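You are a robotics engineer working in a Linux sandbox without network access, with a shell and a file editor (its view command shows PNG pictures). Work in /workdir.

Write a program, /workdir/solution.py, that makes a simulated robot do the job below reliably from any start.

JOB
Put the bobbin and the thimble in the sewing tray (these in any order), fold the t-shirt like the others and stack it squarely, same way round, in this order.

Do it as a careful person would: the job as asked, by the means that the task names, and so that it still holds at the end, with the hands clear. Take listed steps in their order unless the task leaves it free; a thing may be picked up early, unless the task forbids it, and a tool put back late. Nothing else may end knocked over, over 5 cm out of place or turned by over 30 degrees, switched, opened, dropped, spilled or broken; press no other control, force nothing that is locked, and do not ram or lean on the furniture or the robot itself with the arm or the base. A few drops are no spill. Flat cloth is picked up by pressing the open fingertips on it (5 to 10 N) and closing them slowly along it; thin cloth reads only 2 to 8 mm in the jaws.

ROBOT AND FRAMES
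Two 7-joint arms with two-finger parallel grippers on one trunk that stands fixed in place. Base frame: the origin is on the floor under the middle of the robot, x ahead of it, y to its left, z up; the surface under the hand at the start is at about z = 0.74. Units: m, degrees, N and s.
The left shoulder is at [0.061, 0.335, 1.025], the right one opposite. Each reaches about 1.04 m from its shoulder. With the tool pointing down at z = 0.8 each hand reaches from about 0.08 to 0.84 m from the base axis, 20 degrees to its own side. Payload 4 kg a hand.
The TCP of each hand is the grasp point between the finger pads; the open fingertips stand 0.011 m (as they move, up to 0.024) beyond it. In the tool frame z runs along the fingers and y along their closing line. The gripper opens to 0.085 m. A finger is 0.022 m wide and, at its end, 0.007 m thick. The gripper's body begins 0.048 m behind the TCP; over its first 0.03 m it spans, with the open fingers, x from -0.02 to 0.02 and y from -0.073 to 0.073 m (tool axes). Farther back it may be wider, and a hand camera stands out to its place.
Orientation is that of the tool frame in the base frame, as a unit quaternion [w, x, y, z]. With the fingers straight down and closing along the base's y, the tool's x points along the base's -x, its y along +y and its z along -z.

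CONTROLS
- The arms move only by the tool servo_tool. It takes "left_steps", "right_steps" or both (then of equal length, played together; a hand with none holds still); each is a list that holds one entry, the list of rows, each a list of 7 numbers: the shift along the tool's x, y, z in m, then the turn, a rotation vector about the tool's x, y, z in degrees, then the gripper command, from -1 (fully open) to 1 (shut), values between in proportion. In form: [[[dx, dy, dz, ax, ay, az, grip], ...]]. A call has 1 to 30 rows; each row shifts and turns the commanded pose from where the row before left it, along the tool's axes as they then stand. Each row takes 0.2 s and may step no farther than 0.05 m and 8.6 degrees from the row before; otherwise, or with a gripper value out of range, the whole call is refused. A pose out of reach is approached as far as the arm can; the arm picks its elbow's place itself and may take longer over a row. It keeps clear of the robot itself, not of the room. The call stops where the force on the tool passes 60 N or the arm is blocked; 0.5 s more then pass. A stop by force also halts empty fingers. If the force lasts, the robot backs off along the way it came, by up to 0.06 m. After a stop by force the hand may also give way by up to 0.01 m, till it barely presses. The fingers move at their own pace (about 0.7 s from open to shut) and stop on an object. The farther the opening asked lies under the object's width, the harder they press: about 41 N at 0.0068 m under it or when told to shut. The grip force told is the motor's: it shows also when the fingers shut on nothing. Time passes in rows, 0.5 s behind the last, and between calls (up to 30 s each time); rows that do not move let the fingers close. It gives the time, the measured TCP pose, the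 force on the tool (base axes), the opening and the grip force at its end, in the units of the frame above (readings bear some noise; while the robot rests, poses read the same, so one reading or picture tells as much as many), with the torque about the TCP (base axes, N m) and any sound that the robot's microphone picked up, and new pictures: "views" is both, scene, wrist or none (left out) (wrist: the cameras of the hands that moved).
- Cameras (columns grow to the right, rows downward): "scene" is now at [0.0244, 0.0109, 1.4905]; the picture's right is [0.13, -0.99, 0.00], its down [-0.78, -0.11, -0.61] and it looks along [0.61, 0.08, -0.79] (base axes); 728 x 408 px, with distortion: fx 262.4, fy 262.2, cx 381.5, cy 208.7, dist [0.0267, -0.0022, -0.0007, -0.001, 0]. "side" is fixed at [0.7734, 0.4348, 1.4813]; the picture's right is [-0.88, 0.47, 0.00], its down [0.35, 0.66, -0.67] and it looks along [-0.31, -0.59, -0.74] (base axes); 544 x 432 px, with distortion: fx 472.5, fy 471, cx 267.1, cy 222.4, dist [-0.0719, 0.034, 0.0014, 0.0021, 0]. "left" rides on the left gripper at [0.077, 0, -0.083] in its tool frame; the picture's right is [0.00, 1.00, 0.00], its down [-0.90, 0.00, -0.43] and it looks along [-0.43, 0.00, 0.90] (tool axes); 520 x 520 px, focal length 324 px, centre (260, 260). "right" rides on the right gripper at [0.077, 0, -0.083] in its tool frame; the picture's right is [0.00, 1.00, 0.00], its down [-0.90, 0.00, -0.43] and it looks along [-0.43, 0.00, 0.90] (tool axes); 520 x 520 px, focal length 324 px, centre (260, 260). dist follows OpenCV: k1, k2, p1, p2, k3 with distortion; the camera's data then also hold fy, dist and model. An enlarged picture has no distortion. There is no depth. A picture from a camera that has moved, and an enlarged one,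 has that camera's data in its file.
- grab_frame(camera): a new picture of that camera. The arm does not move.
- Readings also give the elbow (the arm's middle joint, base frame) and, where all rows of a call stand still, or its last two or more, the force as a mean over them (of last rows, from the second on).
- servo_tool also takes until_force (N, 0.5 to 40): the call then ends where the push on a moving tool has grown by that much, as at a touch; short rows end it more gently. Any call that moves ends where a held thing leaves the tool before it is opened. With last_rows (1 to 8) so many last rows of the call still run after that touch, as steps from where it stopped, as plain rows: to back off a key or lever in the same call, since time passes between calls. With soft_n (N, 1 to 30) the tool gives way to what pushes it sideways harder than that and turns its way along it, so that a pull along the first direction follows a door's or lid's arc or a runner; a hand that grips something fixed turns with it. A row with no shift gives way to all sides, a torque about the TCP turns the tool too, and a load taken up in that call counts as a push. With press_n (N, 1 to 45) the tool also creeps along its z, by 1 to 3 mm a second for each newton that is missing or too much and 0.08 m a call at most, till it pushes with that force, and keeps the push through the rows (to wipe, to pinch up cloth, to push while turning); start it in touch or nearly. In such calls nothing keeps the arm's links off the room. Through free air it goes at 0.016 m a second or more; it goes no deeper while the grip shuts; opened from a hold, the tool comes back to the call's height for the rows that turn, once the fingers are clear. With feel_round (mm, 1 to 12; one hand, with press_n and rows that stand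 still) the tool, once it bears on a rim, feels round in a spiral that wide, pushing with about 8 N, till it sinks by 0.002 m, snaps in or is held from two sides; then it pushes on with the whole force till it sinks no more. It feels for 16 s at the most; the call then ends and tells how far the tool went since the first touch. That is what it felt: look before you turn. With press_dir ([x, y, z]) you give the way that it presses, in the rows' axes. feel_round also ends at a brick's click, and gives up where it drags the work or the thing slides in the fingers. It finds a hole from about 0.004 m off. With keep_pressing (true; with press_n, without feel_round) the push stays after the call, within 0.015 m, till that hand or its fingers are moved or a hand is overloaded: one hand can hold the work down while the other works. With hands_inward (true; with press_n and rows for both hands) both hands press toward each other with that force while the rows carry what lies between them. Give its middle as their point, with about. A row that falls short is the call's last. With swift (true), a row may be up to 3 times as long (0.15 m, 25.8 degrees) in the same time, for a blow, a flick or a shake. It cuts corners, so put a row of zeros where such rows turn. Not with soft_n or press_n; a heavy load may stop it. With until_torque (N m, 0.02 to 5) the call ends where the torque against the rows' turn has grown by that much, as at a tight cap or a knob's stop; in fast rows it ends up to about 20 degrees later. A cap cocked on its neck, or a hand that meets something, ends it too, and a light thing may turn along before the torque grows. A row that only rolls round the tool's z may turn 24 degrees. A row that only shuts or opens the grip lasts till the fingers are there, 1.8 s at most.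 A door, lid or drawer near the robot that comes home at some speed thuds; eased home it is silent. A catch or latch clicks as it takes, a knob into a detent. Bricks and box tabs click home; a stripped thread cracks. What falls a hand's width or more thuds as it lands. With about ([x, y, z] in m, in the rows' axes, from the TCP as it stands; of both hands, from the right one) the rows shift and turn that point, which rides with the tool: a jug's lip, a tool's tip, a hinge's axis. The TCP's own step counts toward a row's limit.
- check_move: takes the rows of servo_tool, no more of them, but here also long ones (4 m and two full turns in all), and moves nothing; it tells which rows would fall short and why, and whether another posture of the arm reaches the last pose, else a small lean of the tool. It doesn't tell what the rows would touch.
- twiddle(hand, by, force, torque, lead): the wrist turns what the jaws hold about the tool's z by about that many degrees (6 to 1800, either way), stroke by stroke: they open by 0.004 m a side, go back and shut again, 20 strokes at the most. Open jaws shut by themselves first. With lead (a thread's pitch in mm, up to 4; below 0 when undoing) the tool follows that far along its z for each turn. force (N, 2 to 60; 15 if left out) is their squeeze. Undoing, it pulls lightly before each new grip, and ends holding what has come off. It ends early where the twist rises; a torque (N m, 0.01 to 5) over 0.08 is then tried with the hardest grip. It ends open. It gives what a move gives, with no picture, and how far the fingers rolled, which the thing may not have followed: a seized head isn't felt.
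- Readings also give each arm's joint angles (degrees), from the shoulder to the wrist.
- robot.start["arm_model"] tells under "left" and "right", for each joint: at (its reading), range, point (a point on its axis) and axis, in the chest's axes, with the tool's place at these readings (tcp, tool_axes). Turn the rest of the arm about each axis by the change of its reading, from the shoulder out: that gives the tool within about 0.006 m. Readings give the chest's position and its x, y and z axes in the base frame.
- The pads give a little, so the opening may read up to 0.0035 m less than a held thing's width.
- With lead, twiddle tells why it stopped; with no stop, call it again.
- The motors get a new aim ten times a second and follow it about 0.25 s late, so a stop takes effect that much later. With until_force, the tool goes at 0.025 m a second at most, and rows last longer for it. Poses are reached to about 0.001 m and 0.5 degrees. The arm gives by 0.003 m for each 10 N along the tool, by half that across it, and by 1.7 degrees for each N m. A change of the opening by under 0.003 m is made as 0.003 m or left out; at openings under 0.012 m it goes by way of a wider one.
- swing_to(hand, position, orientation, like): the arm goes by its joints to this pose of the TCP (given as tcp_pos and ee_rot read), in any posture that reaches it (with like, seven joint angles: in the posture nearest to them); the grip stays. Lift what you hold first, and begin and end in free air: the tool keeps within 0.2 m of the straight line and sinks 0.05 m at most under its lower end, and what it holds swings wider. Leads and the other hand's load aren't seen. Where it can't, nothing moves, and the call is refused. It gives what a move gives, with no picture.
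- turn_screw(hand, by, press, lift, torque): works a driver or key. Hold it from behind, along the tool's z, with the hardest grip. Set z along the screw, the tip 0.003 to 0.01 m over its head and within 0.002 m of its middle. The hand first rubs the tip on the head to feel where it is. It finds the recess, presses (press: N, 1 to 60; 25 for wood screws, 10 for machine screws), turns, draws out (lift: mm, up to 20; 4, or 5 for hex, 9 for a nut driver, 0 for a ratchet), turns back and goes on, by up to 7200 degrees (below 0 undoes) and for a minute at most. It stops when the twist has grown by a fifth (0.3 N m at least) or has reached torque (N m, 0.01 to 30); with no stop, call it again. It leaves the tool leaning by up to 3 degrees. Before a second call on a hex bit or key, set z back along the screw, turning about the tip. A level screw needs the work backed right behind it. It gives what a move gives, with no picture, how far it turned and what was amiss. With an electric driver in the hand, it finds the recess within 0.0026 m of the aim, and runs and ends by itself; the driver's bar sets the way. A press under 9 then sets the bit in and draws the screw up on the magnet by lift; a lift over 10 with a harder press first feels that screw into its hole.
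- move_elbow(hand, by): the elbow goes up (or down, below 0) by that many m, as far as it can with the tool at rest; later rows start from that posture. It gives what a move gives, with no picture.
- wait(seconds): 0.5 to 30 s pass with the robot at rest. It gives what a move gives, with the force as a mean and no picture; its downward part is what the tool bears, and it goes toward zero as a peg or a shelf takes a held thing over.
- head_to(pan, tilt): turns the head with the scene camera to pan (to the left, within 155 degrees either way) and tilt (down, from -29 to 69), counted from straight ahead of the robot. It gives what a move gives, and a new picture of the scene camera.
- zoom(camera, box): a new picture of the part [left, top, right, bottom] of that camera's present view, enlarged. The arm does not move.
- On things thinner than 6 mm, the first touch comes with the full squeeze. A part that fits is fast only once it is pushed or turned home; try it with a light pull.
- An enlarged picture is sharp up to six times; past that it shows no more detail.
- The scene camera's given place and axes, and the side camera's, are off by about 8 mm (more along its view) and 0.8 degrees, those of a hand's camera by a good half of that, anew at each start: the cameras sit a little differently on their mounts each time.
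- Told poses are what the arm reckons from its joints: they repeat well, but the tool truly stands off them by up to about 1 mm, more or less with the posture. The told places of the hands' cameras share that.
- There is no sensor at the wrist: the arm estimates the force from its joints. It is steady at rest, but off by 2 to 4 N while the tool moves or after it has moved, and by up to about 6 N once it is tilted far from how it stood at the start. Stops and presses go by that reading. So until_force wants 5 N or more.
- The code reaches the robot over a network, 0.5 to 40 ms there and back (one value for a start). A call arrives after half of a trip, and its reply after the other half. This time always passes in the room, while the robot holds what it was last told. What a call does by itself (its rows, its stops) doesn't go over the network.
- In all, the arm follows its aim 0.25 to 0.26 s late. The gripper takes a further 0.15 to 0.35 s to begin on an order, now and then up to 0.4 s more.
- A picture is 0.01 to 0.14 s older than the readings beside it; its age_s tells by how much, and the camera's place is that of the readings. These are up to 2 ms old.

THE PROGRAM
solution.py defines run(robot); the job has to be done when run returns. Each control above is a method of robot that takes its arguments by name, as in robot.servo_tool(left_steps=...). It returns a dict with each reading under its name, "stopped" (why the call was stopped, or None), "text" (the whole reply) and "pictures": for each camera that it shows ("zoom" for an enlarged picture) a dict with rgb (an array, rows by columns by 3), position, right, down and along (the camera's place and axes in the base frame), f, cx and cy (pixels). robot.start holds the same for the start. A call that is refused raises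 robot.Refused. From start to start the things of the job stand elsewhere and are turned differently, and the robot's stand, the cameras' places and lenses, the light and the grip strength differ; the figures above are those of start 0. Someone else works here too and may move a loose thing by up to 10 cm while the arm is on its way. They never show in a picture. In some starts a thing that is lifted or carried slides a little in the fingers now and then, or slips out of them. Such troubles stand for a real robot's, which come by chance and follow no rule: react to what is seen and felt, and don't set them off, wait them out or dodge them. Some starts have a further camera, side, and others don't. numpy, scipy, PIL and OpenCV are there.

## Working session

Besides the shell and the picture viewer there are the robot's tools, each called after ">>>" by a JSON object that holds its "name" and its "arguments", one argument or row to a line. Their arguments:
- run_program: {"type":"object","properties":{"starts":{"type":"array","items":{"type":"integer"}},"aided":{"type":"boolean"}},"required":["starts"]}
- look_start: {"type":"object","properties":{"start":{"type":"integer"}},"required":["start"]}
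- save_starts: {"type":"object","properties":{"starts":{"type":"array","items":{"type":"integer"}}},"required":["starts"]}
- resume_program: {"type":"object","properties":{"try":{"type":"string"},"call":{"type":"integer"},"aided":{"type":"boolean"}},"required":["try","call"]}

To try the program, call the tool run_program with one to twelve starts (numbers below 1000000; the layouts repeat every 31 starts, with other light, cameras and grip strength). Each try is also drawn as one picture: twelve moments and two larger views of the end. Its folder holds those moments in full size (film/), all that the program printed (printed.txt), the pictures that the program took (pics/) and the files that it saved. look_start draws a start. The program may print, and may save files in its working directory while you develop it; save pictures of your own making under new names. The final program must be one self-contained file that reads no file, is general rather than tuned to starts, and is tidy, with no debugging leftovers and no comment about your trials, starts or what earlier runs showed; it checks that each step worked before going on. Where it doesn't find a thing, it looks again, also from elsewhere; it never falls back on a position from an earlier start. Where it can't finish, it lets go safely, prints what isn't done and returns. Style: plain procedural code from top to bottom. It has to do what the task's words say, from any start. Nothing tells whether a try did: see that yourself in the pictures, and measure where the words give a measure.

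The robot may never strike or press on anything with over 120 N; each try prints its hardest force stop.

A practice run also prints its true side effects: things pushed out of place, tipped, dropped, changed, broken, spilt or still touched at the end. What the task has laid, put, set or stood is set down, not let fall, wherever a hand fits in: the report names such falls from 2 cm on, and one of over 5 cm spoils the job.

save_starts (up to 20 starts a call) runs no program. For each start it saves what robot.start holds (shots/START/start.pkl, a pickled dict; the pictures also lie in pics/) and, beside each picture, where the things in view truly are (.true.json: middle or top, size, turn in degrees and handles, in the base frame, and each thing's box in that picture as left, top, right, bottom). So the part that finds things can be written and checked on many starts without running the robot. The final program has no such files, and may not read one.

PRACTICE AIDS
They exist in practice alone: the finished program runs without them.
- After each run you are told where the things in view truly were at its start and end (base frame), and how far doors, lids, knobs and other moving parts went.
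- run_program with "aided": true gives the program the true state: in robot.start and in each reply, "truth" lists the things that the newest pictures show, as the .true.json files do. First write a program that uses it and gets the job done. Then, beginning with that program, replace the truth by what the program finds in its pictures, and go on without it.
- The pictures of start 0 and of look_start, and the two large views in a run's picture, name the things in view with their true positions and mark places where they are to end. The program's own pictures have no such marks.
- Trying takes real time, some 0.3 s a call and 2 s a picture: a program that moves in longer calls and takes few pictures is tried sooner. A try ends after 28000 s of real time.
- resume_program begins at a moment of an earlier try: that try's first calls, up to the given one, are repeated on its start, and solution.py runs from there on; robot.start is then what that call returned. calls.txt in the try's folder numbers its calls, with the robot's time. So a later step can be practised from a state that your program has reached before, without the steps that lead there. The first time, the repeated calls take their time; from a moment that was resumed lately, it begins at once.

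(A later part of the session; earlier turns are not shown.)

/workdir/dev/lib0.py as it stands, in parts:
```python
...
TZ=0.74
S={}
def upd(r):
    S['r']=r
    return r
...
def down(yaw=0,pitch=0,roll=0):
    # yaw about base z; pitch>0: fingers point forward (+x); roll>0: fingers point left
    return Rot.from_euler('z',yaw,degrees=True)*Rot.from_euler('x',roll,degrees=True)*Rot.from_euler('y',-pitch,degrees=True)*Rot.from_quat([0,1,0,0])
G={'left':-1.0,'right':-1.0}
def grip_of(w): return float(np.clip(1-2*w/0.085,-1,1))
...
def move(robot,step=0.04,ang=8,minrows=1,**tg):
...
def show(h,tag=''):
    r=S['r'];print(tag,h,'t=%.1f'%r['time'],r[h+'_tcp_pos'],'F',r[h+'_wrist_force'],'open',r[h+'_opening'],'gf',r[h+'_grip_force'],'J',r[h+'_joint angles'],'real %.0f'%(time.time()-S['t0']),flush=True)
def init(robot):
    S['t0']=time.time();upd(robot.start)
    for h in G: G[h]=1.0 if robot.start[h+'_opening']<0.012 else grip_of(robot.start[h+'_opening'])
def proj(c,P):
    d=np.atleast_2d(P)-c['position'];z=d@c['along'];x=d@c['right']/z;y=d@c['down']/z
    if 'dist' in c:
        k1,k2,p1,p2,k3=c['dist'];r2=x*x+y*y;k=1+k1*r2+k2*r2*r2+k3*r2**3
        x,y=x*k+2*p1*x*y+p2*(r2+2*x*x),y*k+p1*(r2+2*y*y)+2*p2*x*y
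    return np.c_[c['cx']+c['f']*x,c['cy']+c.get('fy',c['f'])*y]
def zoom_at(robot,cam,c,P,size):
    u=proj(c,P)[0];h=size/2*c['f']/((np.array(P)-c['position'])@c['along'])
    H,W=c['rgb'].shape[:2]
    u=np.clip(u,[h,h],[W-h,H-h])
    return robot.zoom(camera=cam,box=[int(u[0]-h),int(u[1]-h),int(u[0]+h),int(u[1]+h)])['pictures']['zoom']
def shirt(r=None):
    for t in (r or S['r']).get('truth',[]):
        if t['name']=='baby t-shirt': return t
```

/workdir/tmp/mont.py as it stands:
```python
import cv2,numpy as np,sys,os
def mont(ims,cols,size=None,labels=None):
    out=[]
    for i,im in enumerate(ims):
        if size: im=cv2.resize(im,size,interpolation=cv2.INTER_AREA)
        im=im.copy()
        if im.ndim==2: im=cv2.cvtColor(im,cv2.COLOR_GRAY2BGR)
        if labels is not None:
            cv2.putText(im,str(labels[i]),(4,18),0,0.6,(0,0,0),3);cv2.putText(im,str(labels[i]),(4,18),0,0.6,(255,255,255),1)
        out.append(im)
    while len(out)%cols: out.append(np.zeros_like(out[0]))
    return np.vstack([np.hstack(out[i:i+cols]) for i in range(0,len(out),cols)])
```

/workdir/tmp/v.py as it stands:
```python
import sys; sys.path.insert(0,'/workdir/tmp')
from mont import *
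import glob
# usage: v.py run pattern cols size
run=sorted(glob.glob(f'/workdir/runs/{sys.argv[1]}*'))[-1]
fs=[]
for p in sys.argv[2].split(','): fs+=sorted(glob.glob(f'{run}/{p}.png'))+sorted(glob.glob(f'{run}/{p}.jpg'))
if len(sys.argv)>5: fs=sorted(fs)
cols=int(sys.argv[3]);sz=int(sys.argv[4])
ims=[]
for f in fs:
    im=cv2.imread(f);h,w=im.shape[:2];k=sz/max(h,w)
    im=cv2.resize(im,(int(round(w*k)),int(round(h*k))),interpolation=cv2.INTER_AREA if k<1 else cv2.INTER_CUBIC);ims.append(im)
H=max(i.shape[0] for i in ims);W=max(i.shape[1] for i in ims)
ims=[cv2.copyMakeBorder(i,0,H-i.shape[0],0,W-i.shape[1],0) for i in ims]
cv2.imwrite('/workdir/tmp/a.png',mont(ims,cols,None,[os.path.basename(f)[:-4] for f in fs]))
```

View /workdir/tmp/a.png

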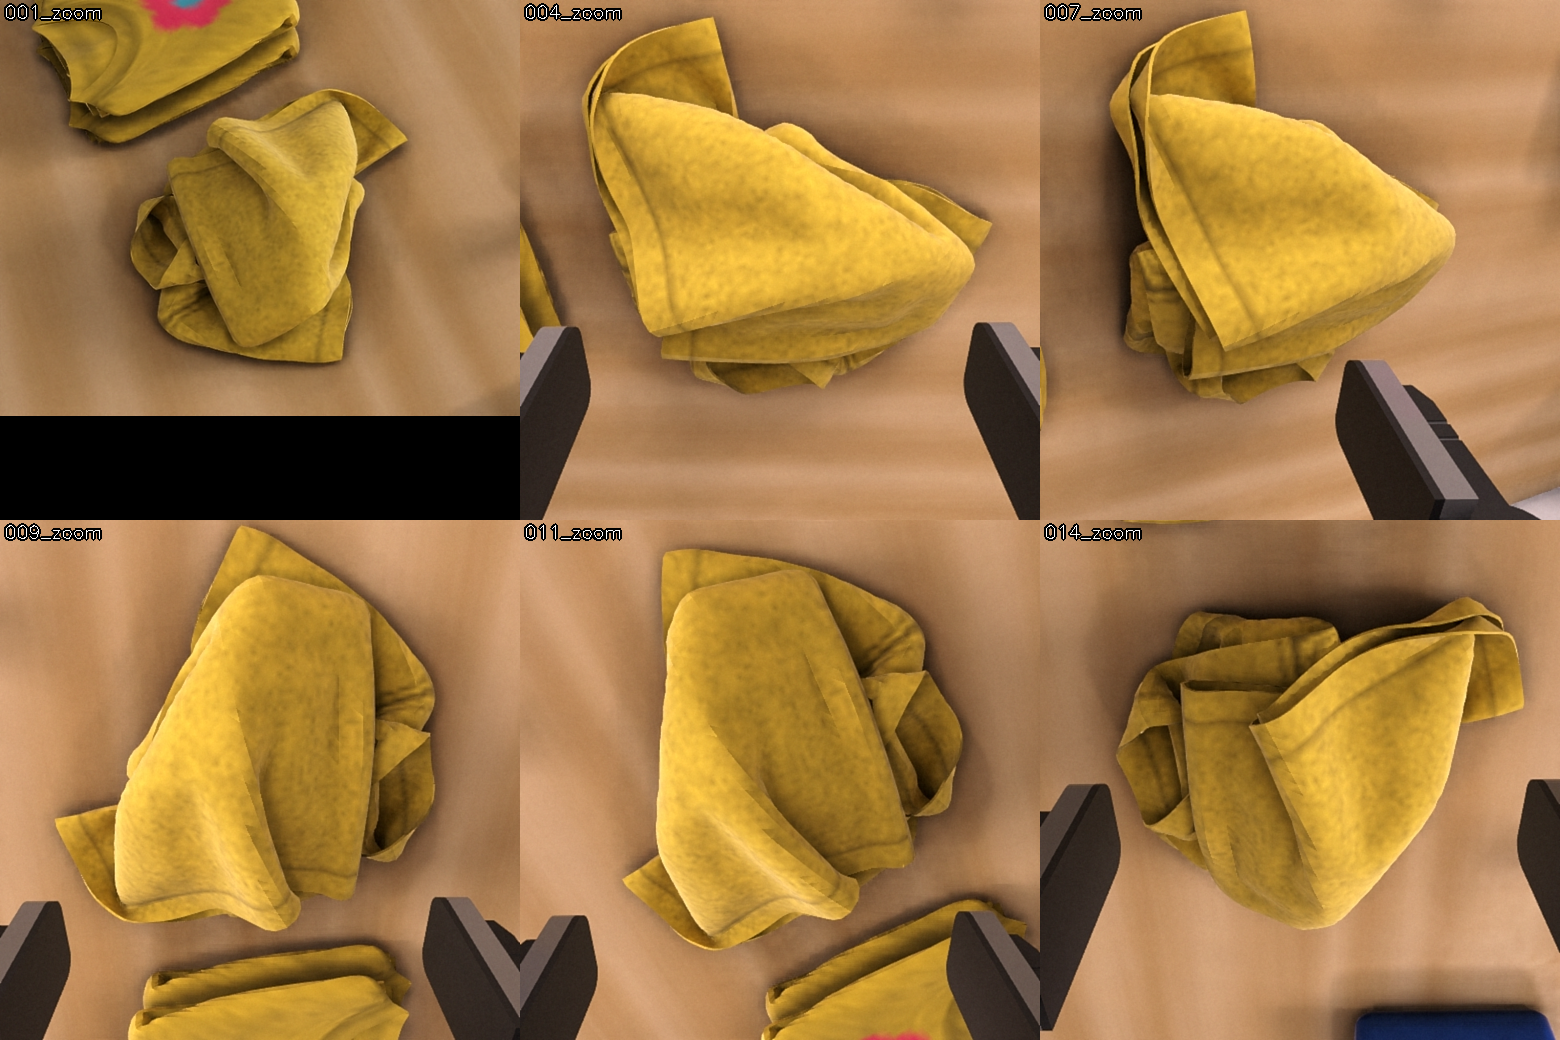

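```bash
cd /workdir; cat > tmp/kin.py <<'E'
import pickle,numpy as np,cv2,json,glob
from scipy.spatial.transform import Rotation as Rot
def load(s): return pickle.load(open(f'/workdir/shots/{s}/start.pkl','rb'))
def truth(s):
    th={}
    for f in glob.glob(f'/workdir/shots/{s}/pics/*.true.json'):
        for t in json.load(open(f))['things']: th.setdefault(t['name'],t)
    return th
def fk(m,q,chest=np.array([0,0,1.0245])):
    R=np.eye(3);t=np.zeros(3);pts=[];axs=[]
    for p,a,d in zip(np.array(m['point']),np.array(m['axis']),np.radians(np.array(q)-m['at'])):
        pts.append(R@p+t+chest);axs.append(R@a)
        Q=Rot.from_rotvec(a/np.linalg.norm(a)*d).as_matrix()
        t=R@(p-Q@p)+t;R=R@Q
    return np.array(pts),np.array(axs),R@np.array(m['tcp'])+t+chest,R@np.array(m['tool_axes']).T
def proj(c,P):
    d=np.atleast_2d(P)-c['position'];z=d@c['along'];x=d@c['right']/z;y=d@c['down']/z
    if 'dist' in c:
        k1,k2,p1,p2,k3=c['dist'];r2=x*x+y*y;k=1+k1*r2+k2*r2*r2+k3*r2**3
        x,y=x*k+2*p1*x*y+p2*(r2+2*x*x),y*k+p1*(r2+2*y*y)+2*p2*x*y
    return np.c_[c['cx']+c['f']*x,c['cy']+c.get('fy',c['f'])*y]
def ortho(c,x0,x1,y0,y1,res,z=0.74):
    xs=np.arange(x1,x0,-res);ys=np.arange(y1,y0,-res)
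    X,Y=np.meshgrid(xs,ys,indexing='ij')
    u=proj(c,np.c_[X.ravel(),Y.ravel(),np.full(X.size,z)]).astype(np.float32)
    return cv2.remap(c['rgb'][...,::-1].copy(),u[:,0].reshape(X.shape),u[:,1].reshape(X.shape),cv2.INTER_LINEAR)
def grid(im,x0,x1,y0,y1,res,st=0.1):
    for x in np.arange(np.ceil(x0/st)*st,x1,st):
        r=int((x1-x)/res);cv2.line(im,(0,r),(im.shape[1],r),(255,255,0),1);cv2.putText(im,'%.2f'%x,(0,r-2),0,0.4,(255,255,255),1)
    for y in np.arange(np.ceil(y0/st)*st,y1,st):
        r=int((y1-y)/res);cv2.line(im,(r,0),(r,im.shape[0]),(255,255,0),1);cv2.putText(im,'%.2f'%y,(r+2,12),0,0.4,(255,255,255),1)
    return im
def pic(run,name):
    run=sorted(glob.glob(f'/workdir/runs/{run}*'))[-1]
    c=json.load(open(f'{run}/pics/{name}.json'))
    for k in('position','right','down','along'): c[k]=np.array(c[k])
    c['rgb']=cv2.imread(f'{run}/pics/{name}.png')[...,::-1].copy()
    return c
E
python3 -c "
import sys; sys.path.insert(0,'tmp')
from kin import *
from mont import *
d=load(0);m=d['arm_model']['right']
np.set_printoptions(precision=3,suppress=True)
for q in [[-14.8, 58.9, -40.0, 55.4, 16.0, 70.2, 168.4],[-15.4, 49.9, -36.7, 59.2, 27.7, 78.8, 164.1],[0]*7]:
    p,a,t,R=fk(m,q);print(p,t,R)
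b=(0.2,1.2,-0.7,0.5,0.002)
ims=[grid(ortho(d['pictures'][c],*b),*b) for c in ['right','left','scene','side']]
cv2.imwrite('tmp/a.png',mont(ims,2))
"
```

```text
[[ 0.06  -0.33   0.896]
 [ 0.059 -0.335  1.024]
 [ 0.231 -0.387  1.133]
 [ 0.405 -0.428  1.245]
 [ 0.596 -0.36   1.197]
 [ 0.693 -0.327  1.171]
 [ 0.694 -0.274  1.013]] [ 0.696 -0.228  0.878] [[-1.    -0.022  0.009]
 [-0.018  0.948  0.319]
 [-0.015  0.319 -0.948]]
[[ 0.06  -0.33   0.896]
 [ 0.059 -0.335  1.024]
 [ 0.212 -0.384  1.16 ]
 [ 0.366 -0.421  1.298]
 [ 0.561 -0.359  1.26 ]
 [ 0.661 -0.33   1.239]
 [ 0.661 -0.329  1.072]] [ 0.66  -0.329  0.93 ] [[-1.    -0.004 -0.003]
 [-0.004  1.     0.001]
 [ 0.003  0.001 -1.   ]]
[[ 0.06  -0.33   0.896]
 [ 0.06  -0.335  1.024]
 [ 0.06  -0.342  1.235]
 [ 0.06  -0.335  1.445]
 [ 0.06  -0.329  1.654]
 [ 0.06  -0.329  1.76 ]
 [ 0.06  -0.329  1.927]] [ 0.06  -0.329  2.069] [[-1. -0. -0.]
 [ 0. -1. -0.]
 [-0. -0.  1.]]
```

View /workdir/tmp/a.png

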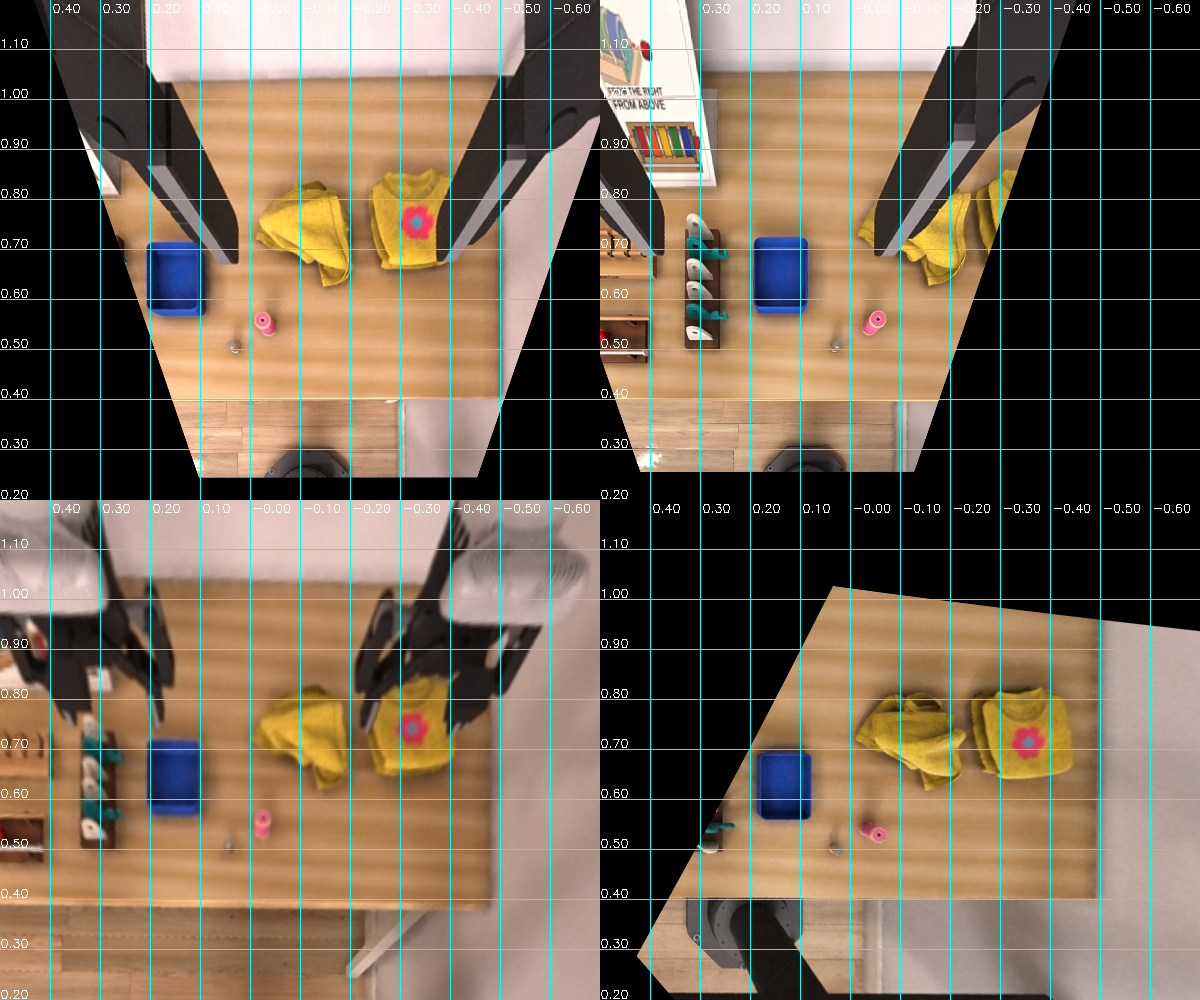

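```bash
cd /workdir; cat >> dev/lib0.py <<'E'
def ext(w): return 0.011+np.sqrt(0.05713**2-(w/2-0.0049)**2)-0.0435
def thing(n,r=None):
    for t in (r or S['r']).get('truth',[]):
        if t['name']==n: return t
def still(robot,n,grips,**kw):
    a={}
    for h,g in grips.items():
        gs=np.linspace(G[h],g,n+1)[1:];G[h]=g
        a[h+'_steps']=[[[0,0,0,0,0,0,float(x)] for x in gs]]
    return upd(robot.servo_tool(**a,**kw))
def side(robot,C=None,size=0.6):
    if C is None: return robot.grab_frame(camera='side')
    z=zoom_at(robot,'side',robot.start['pictures']['side'] if 'side' in robot.start['pictures'] else S['side'],C,size)
def small_parts(robot,h='left'):
    st=robot.start;tr=np.array(thing('sewing tray',st)['centre'])
    for n,off,z in(('bobbin',0.028,0.776),('thimble',-0.028,0.77)):
        c=np.array(thing(n,st)['centre']);g=grip_of(0.05)
        move(robot,**{h:[([c[0],c[1],0.86],down(0),g),([c[0],c[1],z],None,g)]},step=0.03)
        still(robot,1,{h:1.0});show(h,n)
        move(robot,**{h:[([c[0],c[1],0.87],),([tr[0]+off,tr[1],0.87],),([tr[0]+off,tr[1],z+0.005],)]},step=0.03)
        still(robot,1,{h:grip_of(0.045)})
        move(robot,**{h:[([tr[0]+off,tr[1],0.9],)]})
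E
cat > dev/e1.py <<'E'
def run(robot):
    init(robot)
    T=thing('baby t-shirt',robot.start);o=np.array(T['own_corners'])
    small_parts(robot)
    move(robot,left=([0.45,0.2,1.0],down(0)))
    show('left')
    p=o[1]+[0.015,-0.012,0]
    g=grip_of(0.03)
    r=move(robot,right=([p[0],p[1],0.83],down(0),g),views='wrist')
    move(robot,right=([p[0],p[1],0.772],))
    show('right')
    still(robot,5,{'right':g},press_n=7,views='wrist');show('right','pressed')
    still(robot,8,{'right':1.0},press_n=7,views='wrist');show('right','closed')
    move(robot,right=([p[0],p[1],0.83],),step=0.02,views='wrist');show('right','lifted');print(shirt())
    side(robot);
    move(robot,right=([p[0],p[1],1.0],),step=0.03,views='wrist');show('right','lifted');print(shirt())
    side(robot);
    move(robot,right=([p[0],p[1],1.2],),step=0.03,views='both');show('right','lifted');print(shirt())
    side(robot);
E
cat dev/lib0.py dev/e1.py > solution.py
```

```text
(no output)
```

>>> {"name": "run_program", "arguments": {
  "starts": [1],
  "aided": true
}}

```text
start 1: the program ran to its end; ended at 36 s after 21 calls; force stops 0; side effects: baby tee is still touched; picture: runs/006_start1/film.png
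truly, at the start (base frame, m): bobbin middle [0.41, -0.063, 0.759], turned 29.0 degrees; tee tray top [0.532, 0.14, 0.744], turned 0.0 degrees; thimble middle [0.453, -0.006, 0.751], turned -49.0 degrees; baby t-shirt middle [0.579, -0.047, 0.763], its own corners (two of the hem, then the upper outer ends) [[0.636, -0.095, 0.775], [0.484, -0.1, 0.742], [0.563, 0.049, 0.741], [0.655, -0.077, 0.767]], the middle of its top edge [0.647, -0.091, 0.742], 25% lying open; folded baby t-shirt middle [0.507, -0.346, 0.77], turned -66.0 degrees; folded baby t-shirt middle [0.513, -0.334, 0.75], turned -69.0 degrees; sewing tray middle [0.532, 0.14, 0.754], turned 0.0 degrees; end cheek middle [0.455, 0.275, 0.771], turned 0.0 degrees; reel divider middle [0.417, 0.29, 0.771], turned 0.0 degrees; reel divider middle [0.493, 0.29, 0.771], turned 0.0 degrees; reel divider middle [0.531, 0.29, 0.771], turned 0.0 degrees; end cheek middle [0.569, 0.275, 0.771], turned 0.0 degrees; upright holder middle [0.512, 0.29, 0.747], turned 0.0 degrees; reel divider middle [0.607, 0.29, 0.771], turned 0.0 degrees
truly, at the end (base frame, m): bobbin middle [0.562, 0.141, 0.763], turned 28.0 degrees; tee tray top [0.532, 0.14, 0.744], turned 0.0 degrees; thimble middle [0.504, 0.14, 0.755], turned -48.0 degrees; baby t-shirt middle [0.517, -0.108, 0.957], its own corners (two of the hem, then the upper outer ends) [[0.463, -0.102, 0.965], [0.48, -0.107, 1.16], [0.527, -0.048, 0.909], [0.564, -0.15, 0.798]], the middle of its top edge [0.491, -0.054, 0.851], 16% lying open; end cheek middle [0.455, 0.275, 0.771], turned 0.0 degrees; reel divider middle [0.417, 0.29, 0.771], turned 0.0 degrees; reel divider middle [0.493, 0.29, 0.771], turned 0.0 degrees; reel divider middle [0.531, 0.29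, 0.771], turned 0.0 degrees; sewing tray middle [0.532, 0.14, 0.754], turned 0.0 degrees; end cheek middle [0.569, 0.275, 0.771], turned 0.0 degrees; upright holder middle [0.512, 0.29, 0.747], turned 0.0 degrees; reel divider middle [0.607, 0.29, 0.771], turned 0.0 degrees; rod knob middle [0.417, 0.475, 0.759], turned -180.0 degrees; guide bar middle [0.385, 0.475, 0.764], turned -180.0 degrees; rod holder middle [0.417, 0.475, 0.752], turned -90.0 degrees; reel rod middle [0.449, 0.478, 0.764], turned -180.0 degrees
bobbin left t=4.7 [0.4096, -0.0635, 0.7757] F [-2.0, 1.3, -1.6] open 0.03 gf 31.5 J [35.3, 49.7, -22.3, 88.4, 23.4, 46.6, 113.3] real 6
thimble left t=16.4 [0.4529, -0.006, 0.7708] F [-1.5, 1.9, -0.3] open 0.0181 gf 31.9 J [27.1, 49.3, -22.4, 90.6, 24.2, 45.0, 120.2] real 21
 left t=23.6 [0.4494, 0.2008, 0.9997] F [-0.4, 1.8, -2.0] open 0.0447 gf 0.1 J [-6.2, 19.6, -32.9, 95.0, 11.1, 68.5, 150.8] real 30
 right t=26.8 [0.4989, -0.1121, 0.7724] F [-0.5, 0.4, -1.0] open 0.0304 gf 0.1 J [2.0, 52.2, -40.8, 96.0, 43.5, 48.7, 118.0] real 36
pressed right t=28.4 [0.4994, -0.1123, 0.7657] F [-1.4, -0.6, 7.4] open 0.0309 gf 0.7 J [2.4, 52.7, -40.1, 96.4, 44.2, 47.7, 117.4] real 44
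closed right t=31.1 [0.5002, -0.1114, 0.7662] F [-0.5, -0.6, 6.9] open 0.0021 gf 31.6 J [2.3, 52.8, -40.3, 96.0, 44.1, 48.0, 117.7] real 60
lifted right t=32.4 [0.498, -0.1135, 0.8265] F [0.8, 0.4, -1.7] open 0.0021 gf 31.8 J [-0.2, 47.5, -44.7, 94.2, 39.2, 55.2, 121.4] real 67
{'name': 'baby t-shirt', 'centre': [0.577, -0.048, 0.766], 'corners': [[0.482, -0.129, 0.785], [0.636, -0.114, 0.742], [0.652, 0.007, 0.749], [0.552, 0.057, 0.743]], 'top_z': 0.814, 'own_corners': [[0.635, -0.095, 0.775], [0.483, -0.115, 0.791], [0.563, 0.049, 0.741], [0.654, -0.077, 0.767]], 'lies_open': 0.24, 'neck': [0.647, -0.092, 0.742]}
lifted right t=34.2 [0.4988, -0.1117, 0.9991] F [0.5, -1.5, -1.4] open 0.0021 gf 31.8 J [-3.0, 36.2, -52.5, 78.9, 28.4, 78.7, 130.4] real 78
{'name': 'baby t-shirt', 'centre': [0.531, -0.098, 0.805], 'corners': [[0.449, -0.095, 0.774], [0.549, -0.178, 0.782], [0.619, -0.1, 0.763], [0.509, -0.019, 0.788]], 'top_z': 0.981, 'own_corners': [[0.59, -0.144, 0.779], [0.486, -0.117, 0.972], [0.458, -0.041, 0.744], [0.617, -0.114, 0.762]], 'lies_open': 0.19, 'neck': [0.604, -0.137, 0.742]}
lifted right t=36.1 [0.4994, -0.1114, 1.2002] F [0.1, 1.0, -1.5] open 0.0021 gf 32.1 J [8.3, 34.1, -51.2, 39.5, 28.6, 114.7, 138.6] real 91
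{'name': 'baby t-shirt', 'centre': [0.517, -0.106, 0.958], 'corners': [[0.485, -0.156, 0.935], [0.571, -0.178, 0.864], [0.586, -0.077, 0.906], [0.471, -0.042, 0.845]], 'top_z': 1.182, 'own_corners': [[0.461, -0.101, 0.965], [0.48, -0.107, 1.16], [0.528, -0.045, 0.91], [0.567, -0.149, 0.798]], 'lies_open': 0.16, 'neck': [0.491, -0.052, 0.851]}
```

```bash
cd /workdir; python3 tmp/v.py 006 'pics/0?[1-9]_*,pics/0[1-9]0_*' 4 420 s; cat runs/006*/printed.txt | cut -c1-330
```

```text
bobbin left t=4.7 [0.4096, -0.0635, 0.7757] F [-2.0, 1.3, -1.6] open 0.03 gf 31.5 J [35.3, 49.7, -22.3, 88.4, 23.4, 46.6, 113.3] real 6
thimble left t=16.4 [0.4529, -0.006, 0.7708] F [-1.5, 1.9, -0.3] open 0.0181 gf 31.9 J [27.1, 49.3, -22.4, 90.6, 24.2, 45.0, 120.2] real 21
 left t=23.6 [0.4494, 0.2008, 0.9997] F [-0.4, 1.8, -2.0] open 0.0447 gf 0.1 J [-6.2, 19.6, -32.9, 95.0, 11.1, 68.5, 150.8] real 30
 right t=26.8 [0.4989, -0.1121, 0.7724] F [-0.5, 0.4, -1.0] open 0.0304 gf 0.1 J [2.0, 52.2, -40.8, 96.0, 43.5, 48.7, 118.0] real 36
pressed right t=28.4 [0.4994, -0.1123, 0.7657] F [-1.4, -0.6, 7.4] open 0.0309 gf 0.7 J [2.4, 52.7, -40.1, 96.4, 44.2, 47.7, 117.4] real 44
closed right t=31.1 [0.5002, -0.1114, 0.7662] F [-0.5, -0.6, 6.9] open 0.0021 gf 31.6 J [2.3, 52.8, -40.3, 96.0, 44.1, 48.0, 117.7] real 60
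lifted right t=32.4 [0.498, -0.1135, 0.8265] F [0.8, 0.4, -1.7] open 0.0021 gf 31.8 J [-0.2, 47.5, -44.7, 94.2, 39.2, 55.2, 121.4] real 67
{'name': 'baby t-shirt', 'centre': [0.577, -0.048, 0.766], 'corners': [[0.482, -0.129, 0.785], [0.636, -0.114, 0.742], [0.652, 0.007, 0.749], [0.552, 0.057, 0.743]], 'top_z': 0.814, 'own_corners': [[0.635, -0.095, 0.775], [0.483, -0.115, 0.791], [0.563, 0.049, 0.741], [0.654, -0.077, 0.767]], 'lies_open': 0.24, 'neck': [0.647, -
lifted right t=34.2 [0.4988, -0.1117, 0.9991] F [0.5, -1.5, -1.4] open 0.0021 gf 31.8 J [-3.0, 36.2, -52.5, 78.9, 28.4, 78.7, 130.4] real 78
{'name': 'baby t-shirt', 'centre': [0.531, -0.098, 0.805], 'corners': [[0.449, -0.095, 0.774], [0.549, -0.178, 0.782], [0.619, -0.1, 0.763], [0.509, -0.019, 0.788]], 'top_z': 0.981, 'own_corners': [[0.59, -0.144, 0.779], [0.486, -0.117, 0.972], [0.458, -0.041, 0.744], [0.617, -0.114, 0.762]], 'lies_open': 0.19, 'neck': [0.604, -
lifted right t=36.1 [0.4994, -0.1114, 1.2002] F [0.1, 1.0, -1.5] open 0.0021 gf 32.1 J [8.3, 34.1, -51.2, 39.5, 28.6, 114.7, 138.6] real 91
{'name': 'baby t-shirt', 'centre': [0.517, -0.106, 0.958], 'corners': [[0.485, -0.156, 0.935], [0.571, -0.178, 0.864], [0.586, -0.077, 0.906], [0.471, -0.042, 0.845]], 'top_z': 1.182, 'own_corners': [[0.461, -0.101, 0.965], [0.48, -0.107, 1.16], [0.528, -0.045, 0.91], [0.567, -0.149, 0.798]], 'lies_open': 0.16, 'neck': [0.491, -
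```

View /workdir/tmp/a.png

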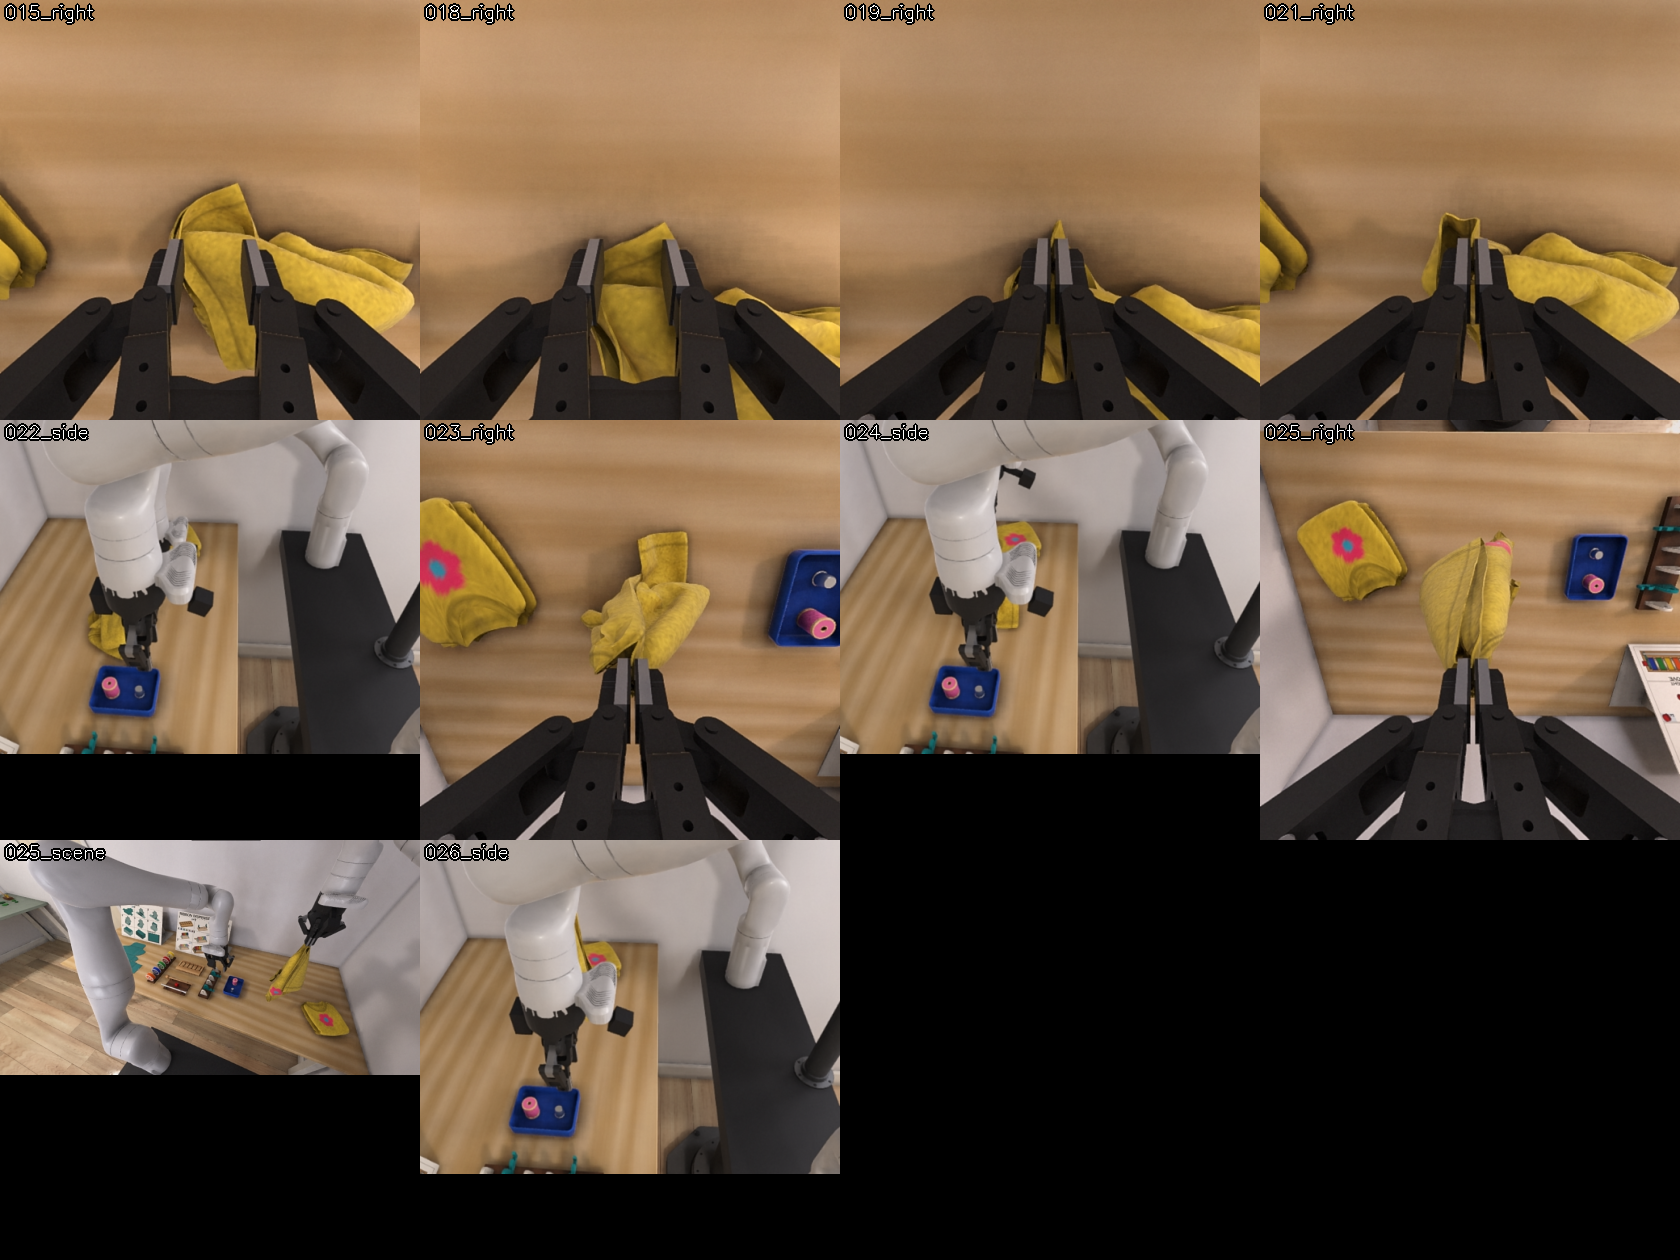

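```bash
cd /workdir; cat >> dev/lib0.py <<'E'
def own(tag=''):
    t=shirt()
    if t: print(tag,'own',t['own_corners'],'neck',t['neck'],'top',t['top_z'],'open',t['lies_open'],flush=True)
def RM(x,z):
    z=np.array(z,float);z/=np.linalg.norm(z);x=np.array(x,float);x-=z*(x@z);x/=np.linalg.norm(x)
    return Rot.from_matrix(np.c_[x,np.cross(z,x),z])
E
cat > dev/e1.py <<'E'
def run(robot):
    init(robot)
    move(robot,left=[([0.45,0.2,1.05],down(90),-1),([0.5,0.18,1.03],RM([0,0,1],[0,-1,-0.1]))],views='wrist');show('left');own()
    for y in (-45,-90,-135):
        move(robot,right=(None,down(y)),left=(None,),ang=6);move(robot,right=(None,),left=(None,),minrows=3,views='wrist');show('right');own()
E
cat dev/lib0.py dev/e1.py > solution.py; cat runs/006*/calls.txt | tail -12
```

```text
10 22.3 s servo_tool
11 23.6 s servo_tool
12 25.9 s servo_tool
13 26.8 s servo_tool
14 28.4 s servo_tool
15 31.1 s servo_tool
16 32.4 s servo_tool
17 32.4 s grab_frame
18 34.2 s servo_tool
19 34.2 s grab_frame
20 36.1 s servo_tool
21 36.2 s grab_frame
```

>>> {"name": "resume_program", "arguments": {
  "try": "006_start1",
  "call": 21,
  "aided": true
}}

```text
start 1: the program ran to its end; ended at 51 s after 7 calls; force stops 0; side effects: baby tee is still touched; picture: runs/007_start1/film.png
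truly, at the start (base frame, m): bobbin middle [0.41, -0.063, 0.759], turned 29.0 degrees; tee tray top [0.532, 0.14, 0.744], turned 0.0 degrees; thimble middle [0.453, -0.006, 0.751], turned -49.0 degrees; baby t-shirt middle [0.579, -0.047, 0.763], its own corners (two of the hem, then the upper outer ends) [[0.636, -0.095, 0.775], [0.484, -0.1, 0.742], [0.563, 0.049, 0.741], [0.655, -0.077, 0.767]], the middle of its top edge [0.647, -0.091, 0.742], 25% lying open; folded baby t-shirt middle [0.507, -0.346, 0.77], turned -66.0 degrees; folded baby t-shirt middle [0.513, -0.334, 0.75], turned -69.0 degrees; sewing tray middle [0.532, 0.14, 0.754], turned 0.0 degrees; end cheek middle [0.455, 0.275, 0.771], turned 0.0 degrees; reel divider middle [0.417, 0.29, 0.771], turned 0.0 degrees; reel divider middle [0.493, 0.29, 0.771], turned 0.0 degrees; reel divider middle [0.531, 0.29, 0.771], turned 0.0 degrees; end cheek middle [0.569, 0.275, 0.771], turned 0.0 degrees; upright holder middle [0.512, 0.29, 0.747], turned 0.0 degrees; reel divider middle [0.607, 0.29, 0.771], turned 0.0 degrees
truly, at the end (base frame, m): bobbin middle [0.562, 0.141, 0.763], turned 28.0 degrees; tee tray top [0.532, 0.14, 0.744], turned 0.0 degrees; thimble middle [0.504, 0.14, 0.755], turned -48.0 degrees; baby t-shirt middle [0.492, -0.12, 0.957], its own corners (two of the hem, then the upper outer ends) [[0.529, -0.081, 0.964], [0.515, -0.102, 1.159], [0.534, -0.156, 0.907], [0.428, -0.138, 0.798]], the middle of its top edge [0.549, -0.124, 0.85], 16% lying open; reel divider middle [0.493, 0.29, 0.771], turned 0.0 degrees; end cheek middle [0.455, 0.275, 0.771], turned 0.0 degrees; sewing tray middle [0.532, 0.14, 0.754], turned 0.0 degrees; reel divider middle [0.531, 0.29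, 0.771], turned 0.0 degrees; end cheek middle [0.569, 0.275, 0.771], turned 0.0 degrees; reel divider middle [0.417, 0.29, 0.771], turned 0.0 degrees; upright holder middle [0.512, 0.29, 0.747], turned 0.0 degrees; reel divider middle [0.607, 0.29, 0.771], turned 0.0 degrees; rod knob middle [0.417, 0.475, 0.759], turned -180.0 degrees; guide bar middle [0.385, 0.475, 0.764], turned -180.0 degrees; dispenser board middle [0.581, 0.475, 0.75], turned -90.0 degrees; rod holder middle [0.417, 0.475, 0.752], turned -90.0 degrees
 left t=41.3 [0.4995, 0.1802, 1.0299] F [-1.8, 0.9, -1.1] open 0.0848 gf 0.0 J [-37.1, 48.4, -27.0, 101.6, -60.0, 80.0, 141.7] real 21
 own [[0.46, -0.126, 0.964], [0.48, -0.111, 1.16], [0.494, -0.055, 0.907], [0.574, -0.125, 0.798]] neck [0.461, -0.079, 0.851] top 1.182 open 0.15
 right t=44.5 [0.4995, -0.111, 1.2002] F [-0.4, -0.3, -0.6] open 0.0021 gf 31.9 J [10.9, 32.2, -41.8, 39.9, 22.8, 113.2, 96.4] real 36
 own [[0.464, -0.089, 0.964], [0.489, -0.095, 1.159], [0.539, -0.072, 0.907], [0.535, -0.179, 0.798]] neck [0.503, -0.06, 0.851] top 1.182 open 0.15
 right t=47.8 [0.4996, -0.1109, 1.2] F [1.0, 0.0, -1.2] open 0.0021 gf 31.2 J [13.9, 31.0, -32.4, 39.6, 17.3, 112.7, 54.5] real 51
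 own [[0.495, -0.069, 0.964], [0.504, -0.093, 1.159], [0.555, -0.115, 0.906], [0.47, -0.181, 0.798]] neck [0.542, -0.081, 0.85] top 1.182 open 0.15
 right t=51.0 [0.4993, -0.1104, 1.1999] F [0.5, -0.8, -1.1] open 0.0021 gf 31.5 J [16.1, 29.8, -25.6, 40.3, 13.2, 111.7, 11.1] real 64
 own [[0.529, -0.081, 0.964], [0.515, -0.102, 1.159], [0.533, -0.156, 0.907], [0.428, -0.138, 0.798]] neck [0.549, -0.124, 0.85] top 1.182 open 0.16
```

```bash
cd /workdir; ls runs/007*/pics/*.png; python3 tmp/v.py 007 'pics/0[23]?_left,pics/0[23]?_right' 4 420 s
```

```text
runs/007_start1/pics/028_side.png
runs/007_start1/pics/029_left.png
runs/007_start1/pics/032_left.png
runs/007_start1/pics/032_right.png
runs/007_start1/pics/035_left.png
runs/007_start1/pics/035_right.png
runs/007_start1/pics/037_left.png
runs/007_start1/pics/037_right.png
```

View /workdir/tmp/a.png

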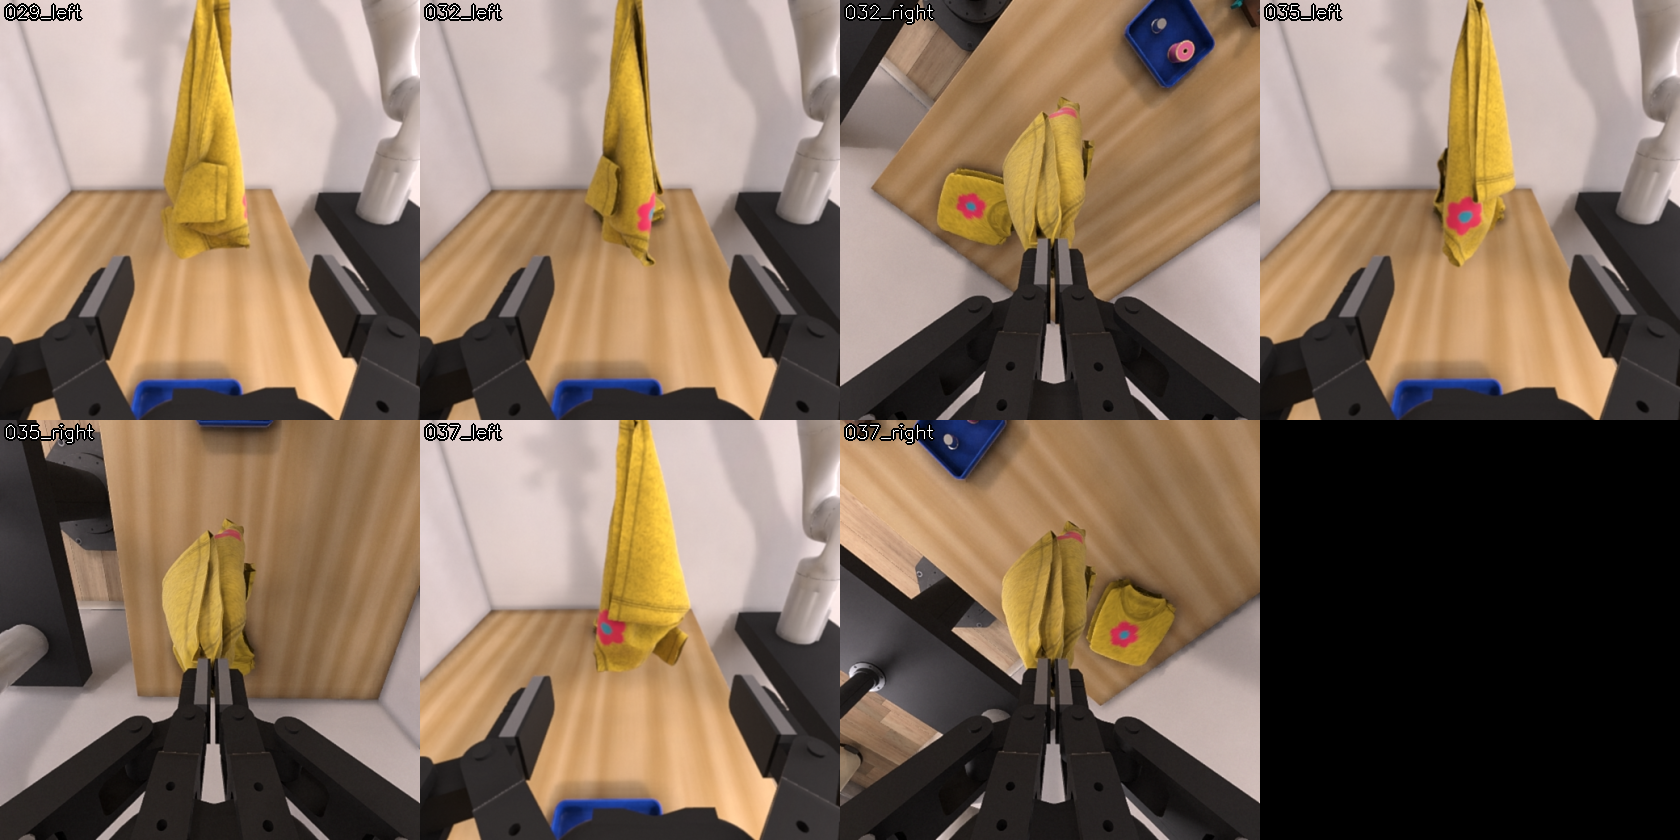

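```bash
cd /workdir; cat >> dev/lib0.py <<'E'
def pinch(robot,h,p,R,w=0.03,force=7,n=6,views=None):
    g=grip_of(w);z=R.apply([0,0,1]);tip=np.array([p[0],p[1],TZ if len(p)<3 else p[2]])
    move(robot,**{h:[(tip-z*0.08,R,g)]})
    move(robot,**{h:[(tip-z*(ext(w)+0.008),R,g)]},step=0.025)
    kw={'views':views} if views else {}
    still(robot,3,{h:g},press_n=force,**kw);show(h,'pressed')
    still(robot,n,{h:1.0},press_n=force);show(h,'closed')
E
cat > dev/e1.py <<'E'
def run(robot):
    init(robot)
    move(robot,left=([0.52,0.08,0.95],down(0),grip_of(0.085)),views='wrist');own()
    move(robot,right=([0.47,-0.16,0.85],),left=(None,),step=0.02,views='wrist');own()
    move(robot,right=([0.44,-0.2,0.85],),left=(None,),step=0.02,views='wrist');own()
E
cat dev/lib0.py dev/e1.py > solution.py
```

```text
(no output)
```

>>> {"name": "resume_program", "arguments": {
  "try": "006_start1",
  "call": 16,
  "aided": true
}}

```text
start 1: the program ran to its end; ended at 36 s after 3 calls; force stops 0; side effects: baby tee is still touched; picture: runs/008_start1/film.png
truly, at the start (base frame, m): bobbin middle [0.41, -0.063, 0.759], turned 29.0 degrees; tee tray top [0.532, 0.14, 0.744], turned 0.0 degrees; thimble middle [0.453, -0.006, 0.751], turned -49.0 degrees; baby t-shirt middle [0.579, -0.047, 0.763], its own corners (two of the hem, then the upper outer ends) [[0.636, -0.095, 0.775], [0.484, -0.1, 0.742], [0.563, 0.049, 0.741], [0.655, -0.077, 0.767]], the middle of its top edge [0.647, -0.091, 0.742], 25% lying open; folded baby t-shirt middle [0.507, -0.346, 0.77], turned -66.0 degrees; folded baby t-shirt middle [0.513, -0.334, 0.75], turned -69.0 degrees; sewing tray middle [0.532, 0.14, 0.754], turned 0.0 degrees; end cheek middle [0.455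, 0.275, 0.771], turned 0.0 degrees; reel divider middle [0.417, 0.29, 0.771], turned 0.0 degrees; reel divider middle [0.493, 0.29, 0.771], turned 0.0 degrees; reel divider middle [0.531, 0.29, 0.771], turned 0.0 degrees; end cheek middle [0.569, 0.275, 0.771], turned 0.0 degrees; upright holder middle [0.512, 0.29, 0.747], turned 0.0 degrees; reel divider middle [0.607, 0.29, 0.771], turned 0.0 degrees
truly, at the end (base frame, m): bobbin middle [0.562, 0.141, 0.763], turned 28.0 degrees; tee tray top [0.532, 0.14, 0.744], turned 0.0 degrees; thimble middle [0.504, 0.14, 0.755], turned -48.0 degrees; baby t-shirt middle [0.521, -0.114, 0.768], its own corners (two of the hem, then the upper outer ends) [[0.592, -0.148, 0.77], [0.425, -0.202, 0.814], [0.494, -0.009, 0.743], [0.609, -0.122, 0.768]], the middle of its top edge [0.606, -0.139, 0.742], 27% lying open; folded baby t-shirt middle [0.507, -0.346, 0.77], turned -66.0 degrees; folded baby t-shirt middle [0.513, -0.334, 0.75], turned -69.0 degrees; sewing tray middle [0.532, 0.14, 0.754], turned 0.0 degrees; end cheek middle [0.569, 0.275, 0.771], turned 0.0 degrees; reel divider middle [0.531, 0.29, 0.771], turned 0.0 degrees; reel divider middle [0.493, 0.29, 0.771], turned 0.0 degrees; end cheek middle [0.455, 0.275, 0.771], turned 0.0 degrees; reel divider middle [0.607, 0.29, 0.771], turned 0.0 degrees; upright holder middle [0.512, 0.29, 0.747], turned 0.0 degrees; reel divider middle [0.417, 0.29, 0.771], turned 0.0 degrees; dispenser board middle [0.581, 0.475, 0.75], turned -90.0 degrees
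 own [[0.635, -0.095, 0.775], [0.483, -0.115, 0.791], [0.563, 0.049, 0.741], [0.654, -0.077, 0.767]] neck [0.647, -0.091, 0.742] top 0.814 open 0.24
 own [[0.619, -0.115, 0.77], [0.455, -0.162, 0.814], [0.529, 0.025, 0.742], [0.638, -0.09, 0.768]] neck [0.634, -0.107, 0.742] top 0.833 open 0.26
 own [[0.592, -0.148, 0.77], [0.425, -0.202, 0.814], [0.494, -0.009, 0.743], [0.609, -0.122, 0.768]] neck [0.606, -0.139, 0.742] top 0.833 open 0.27
```

```bash
cd /workdir; python3 tmp/v.py 008 'pics/0[23]?_left,pics/0[23]?_right' 3 520 s
```

```text
(no output)
```

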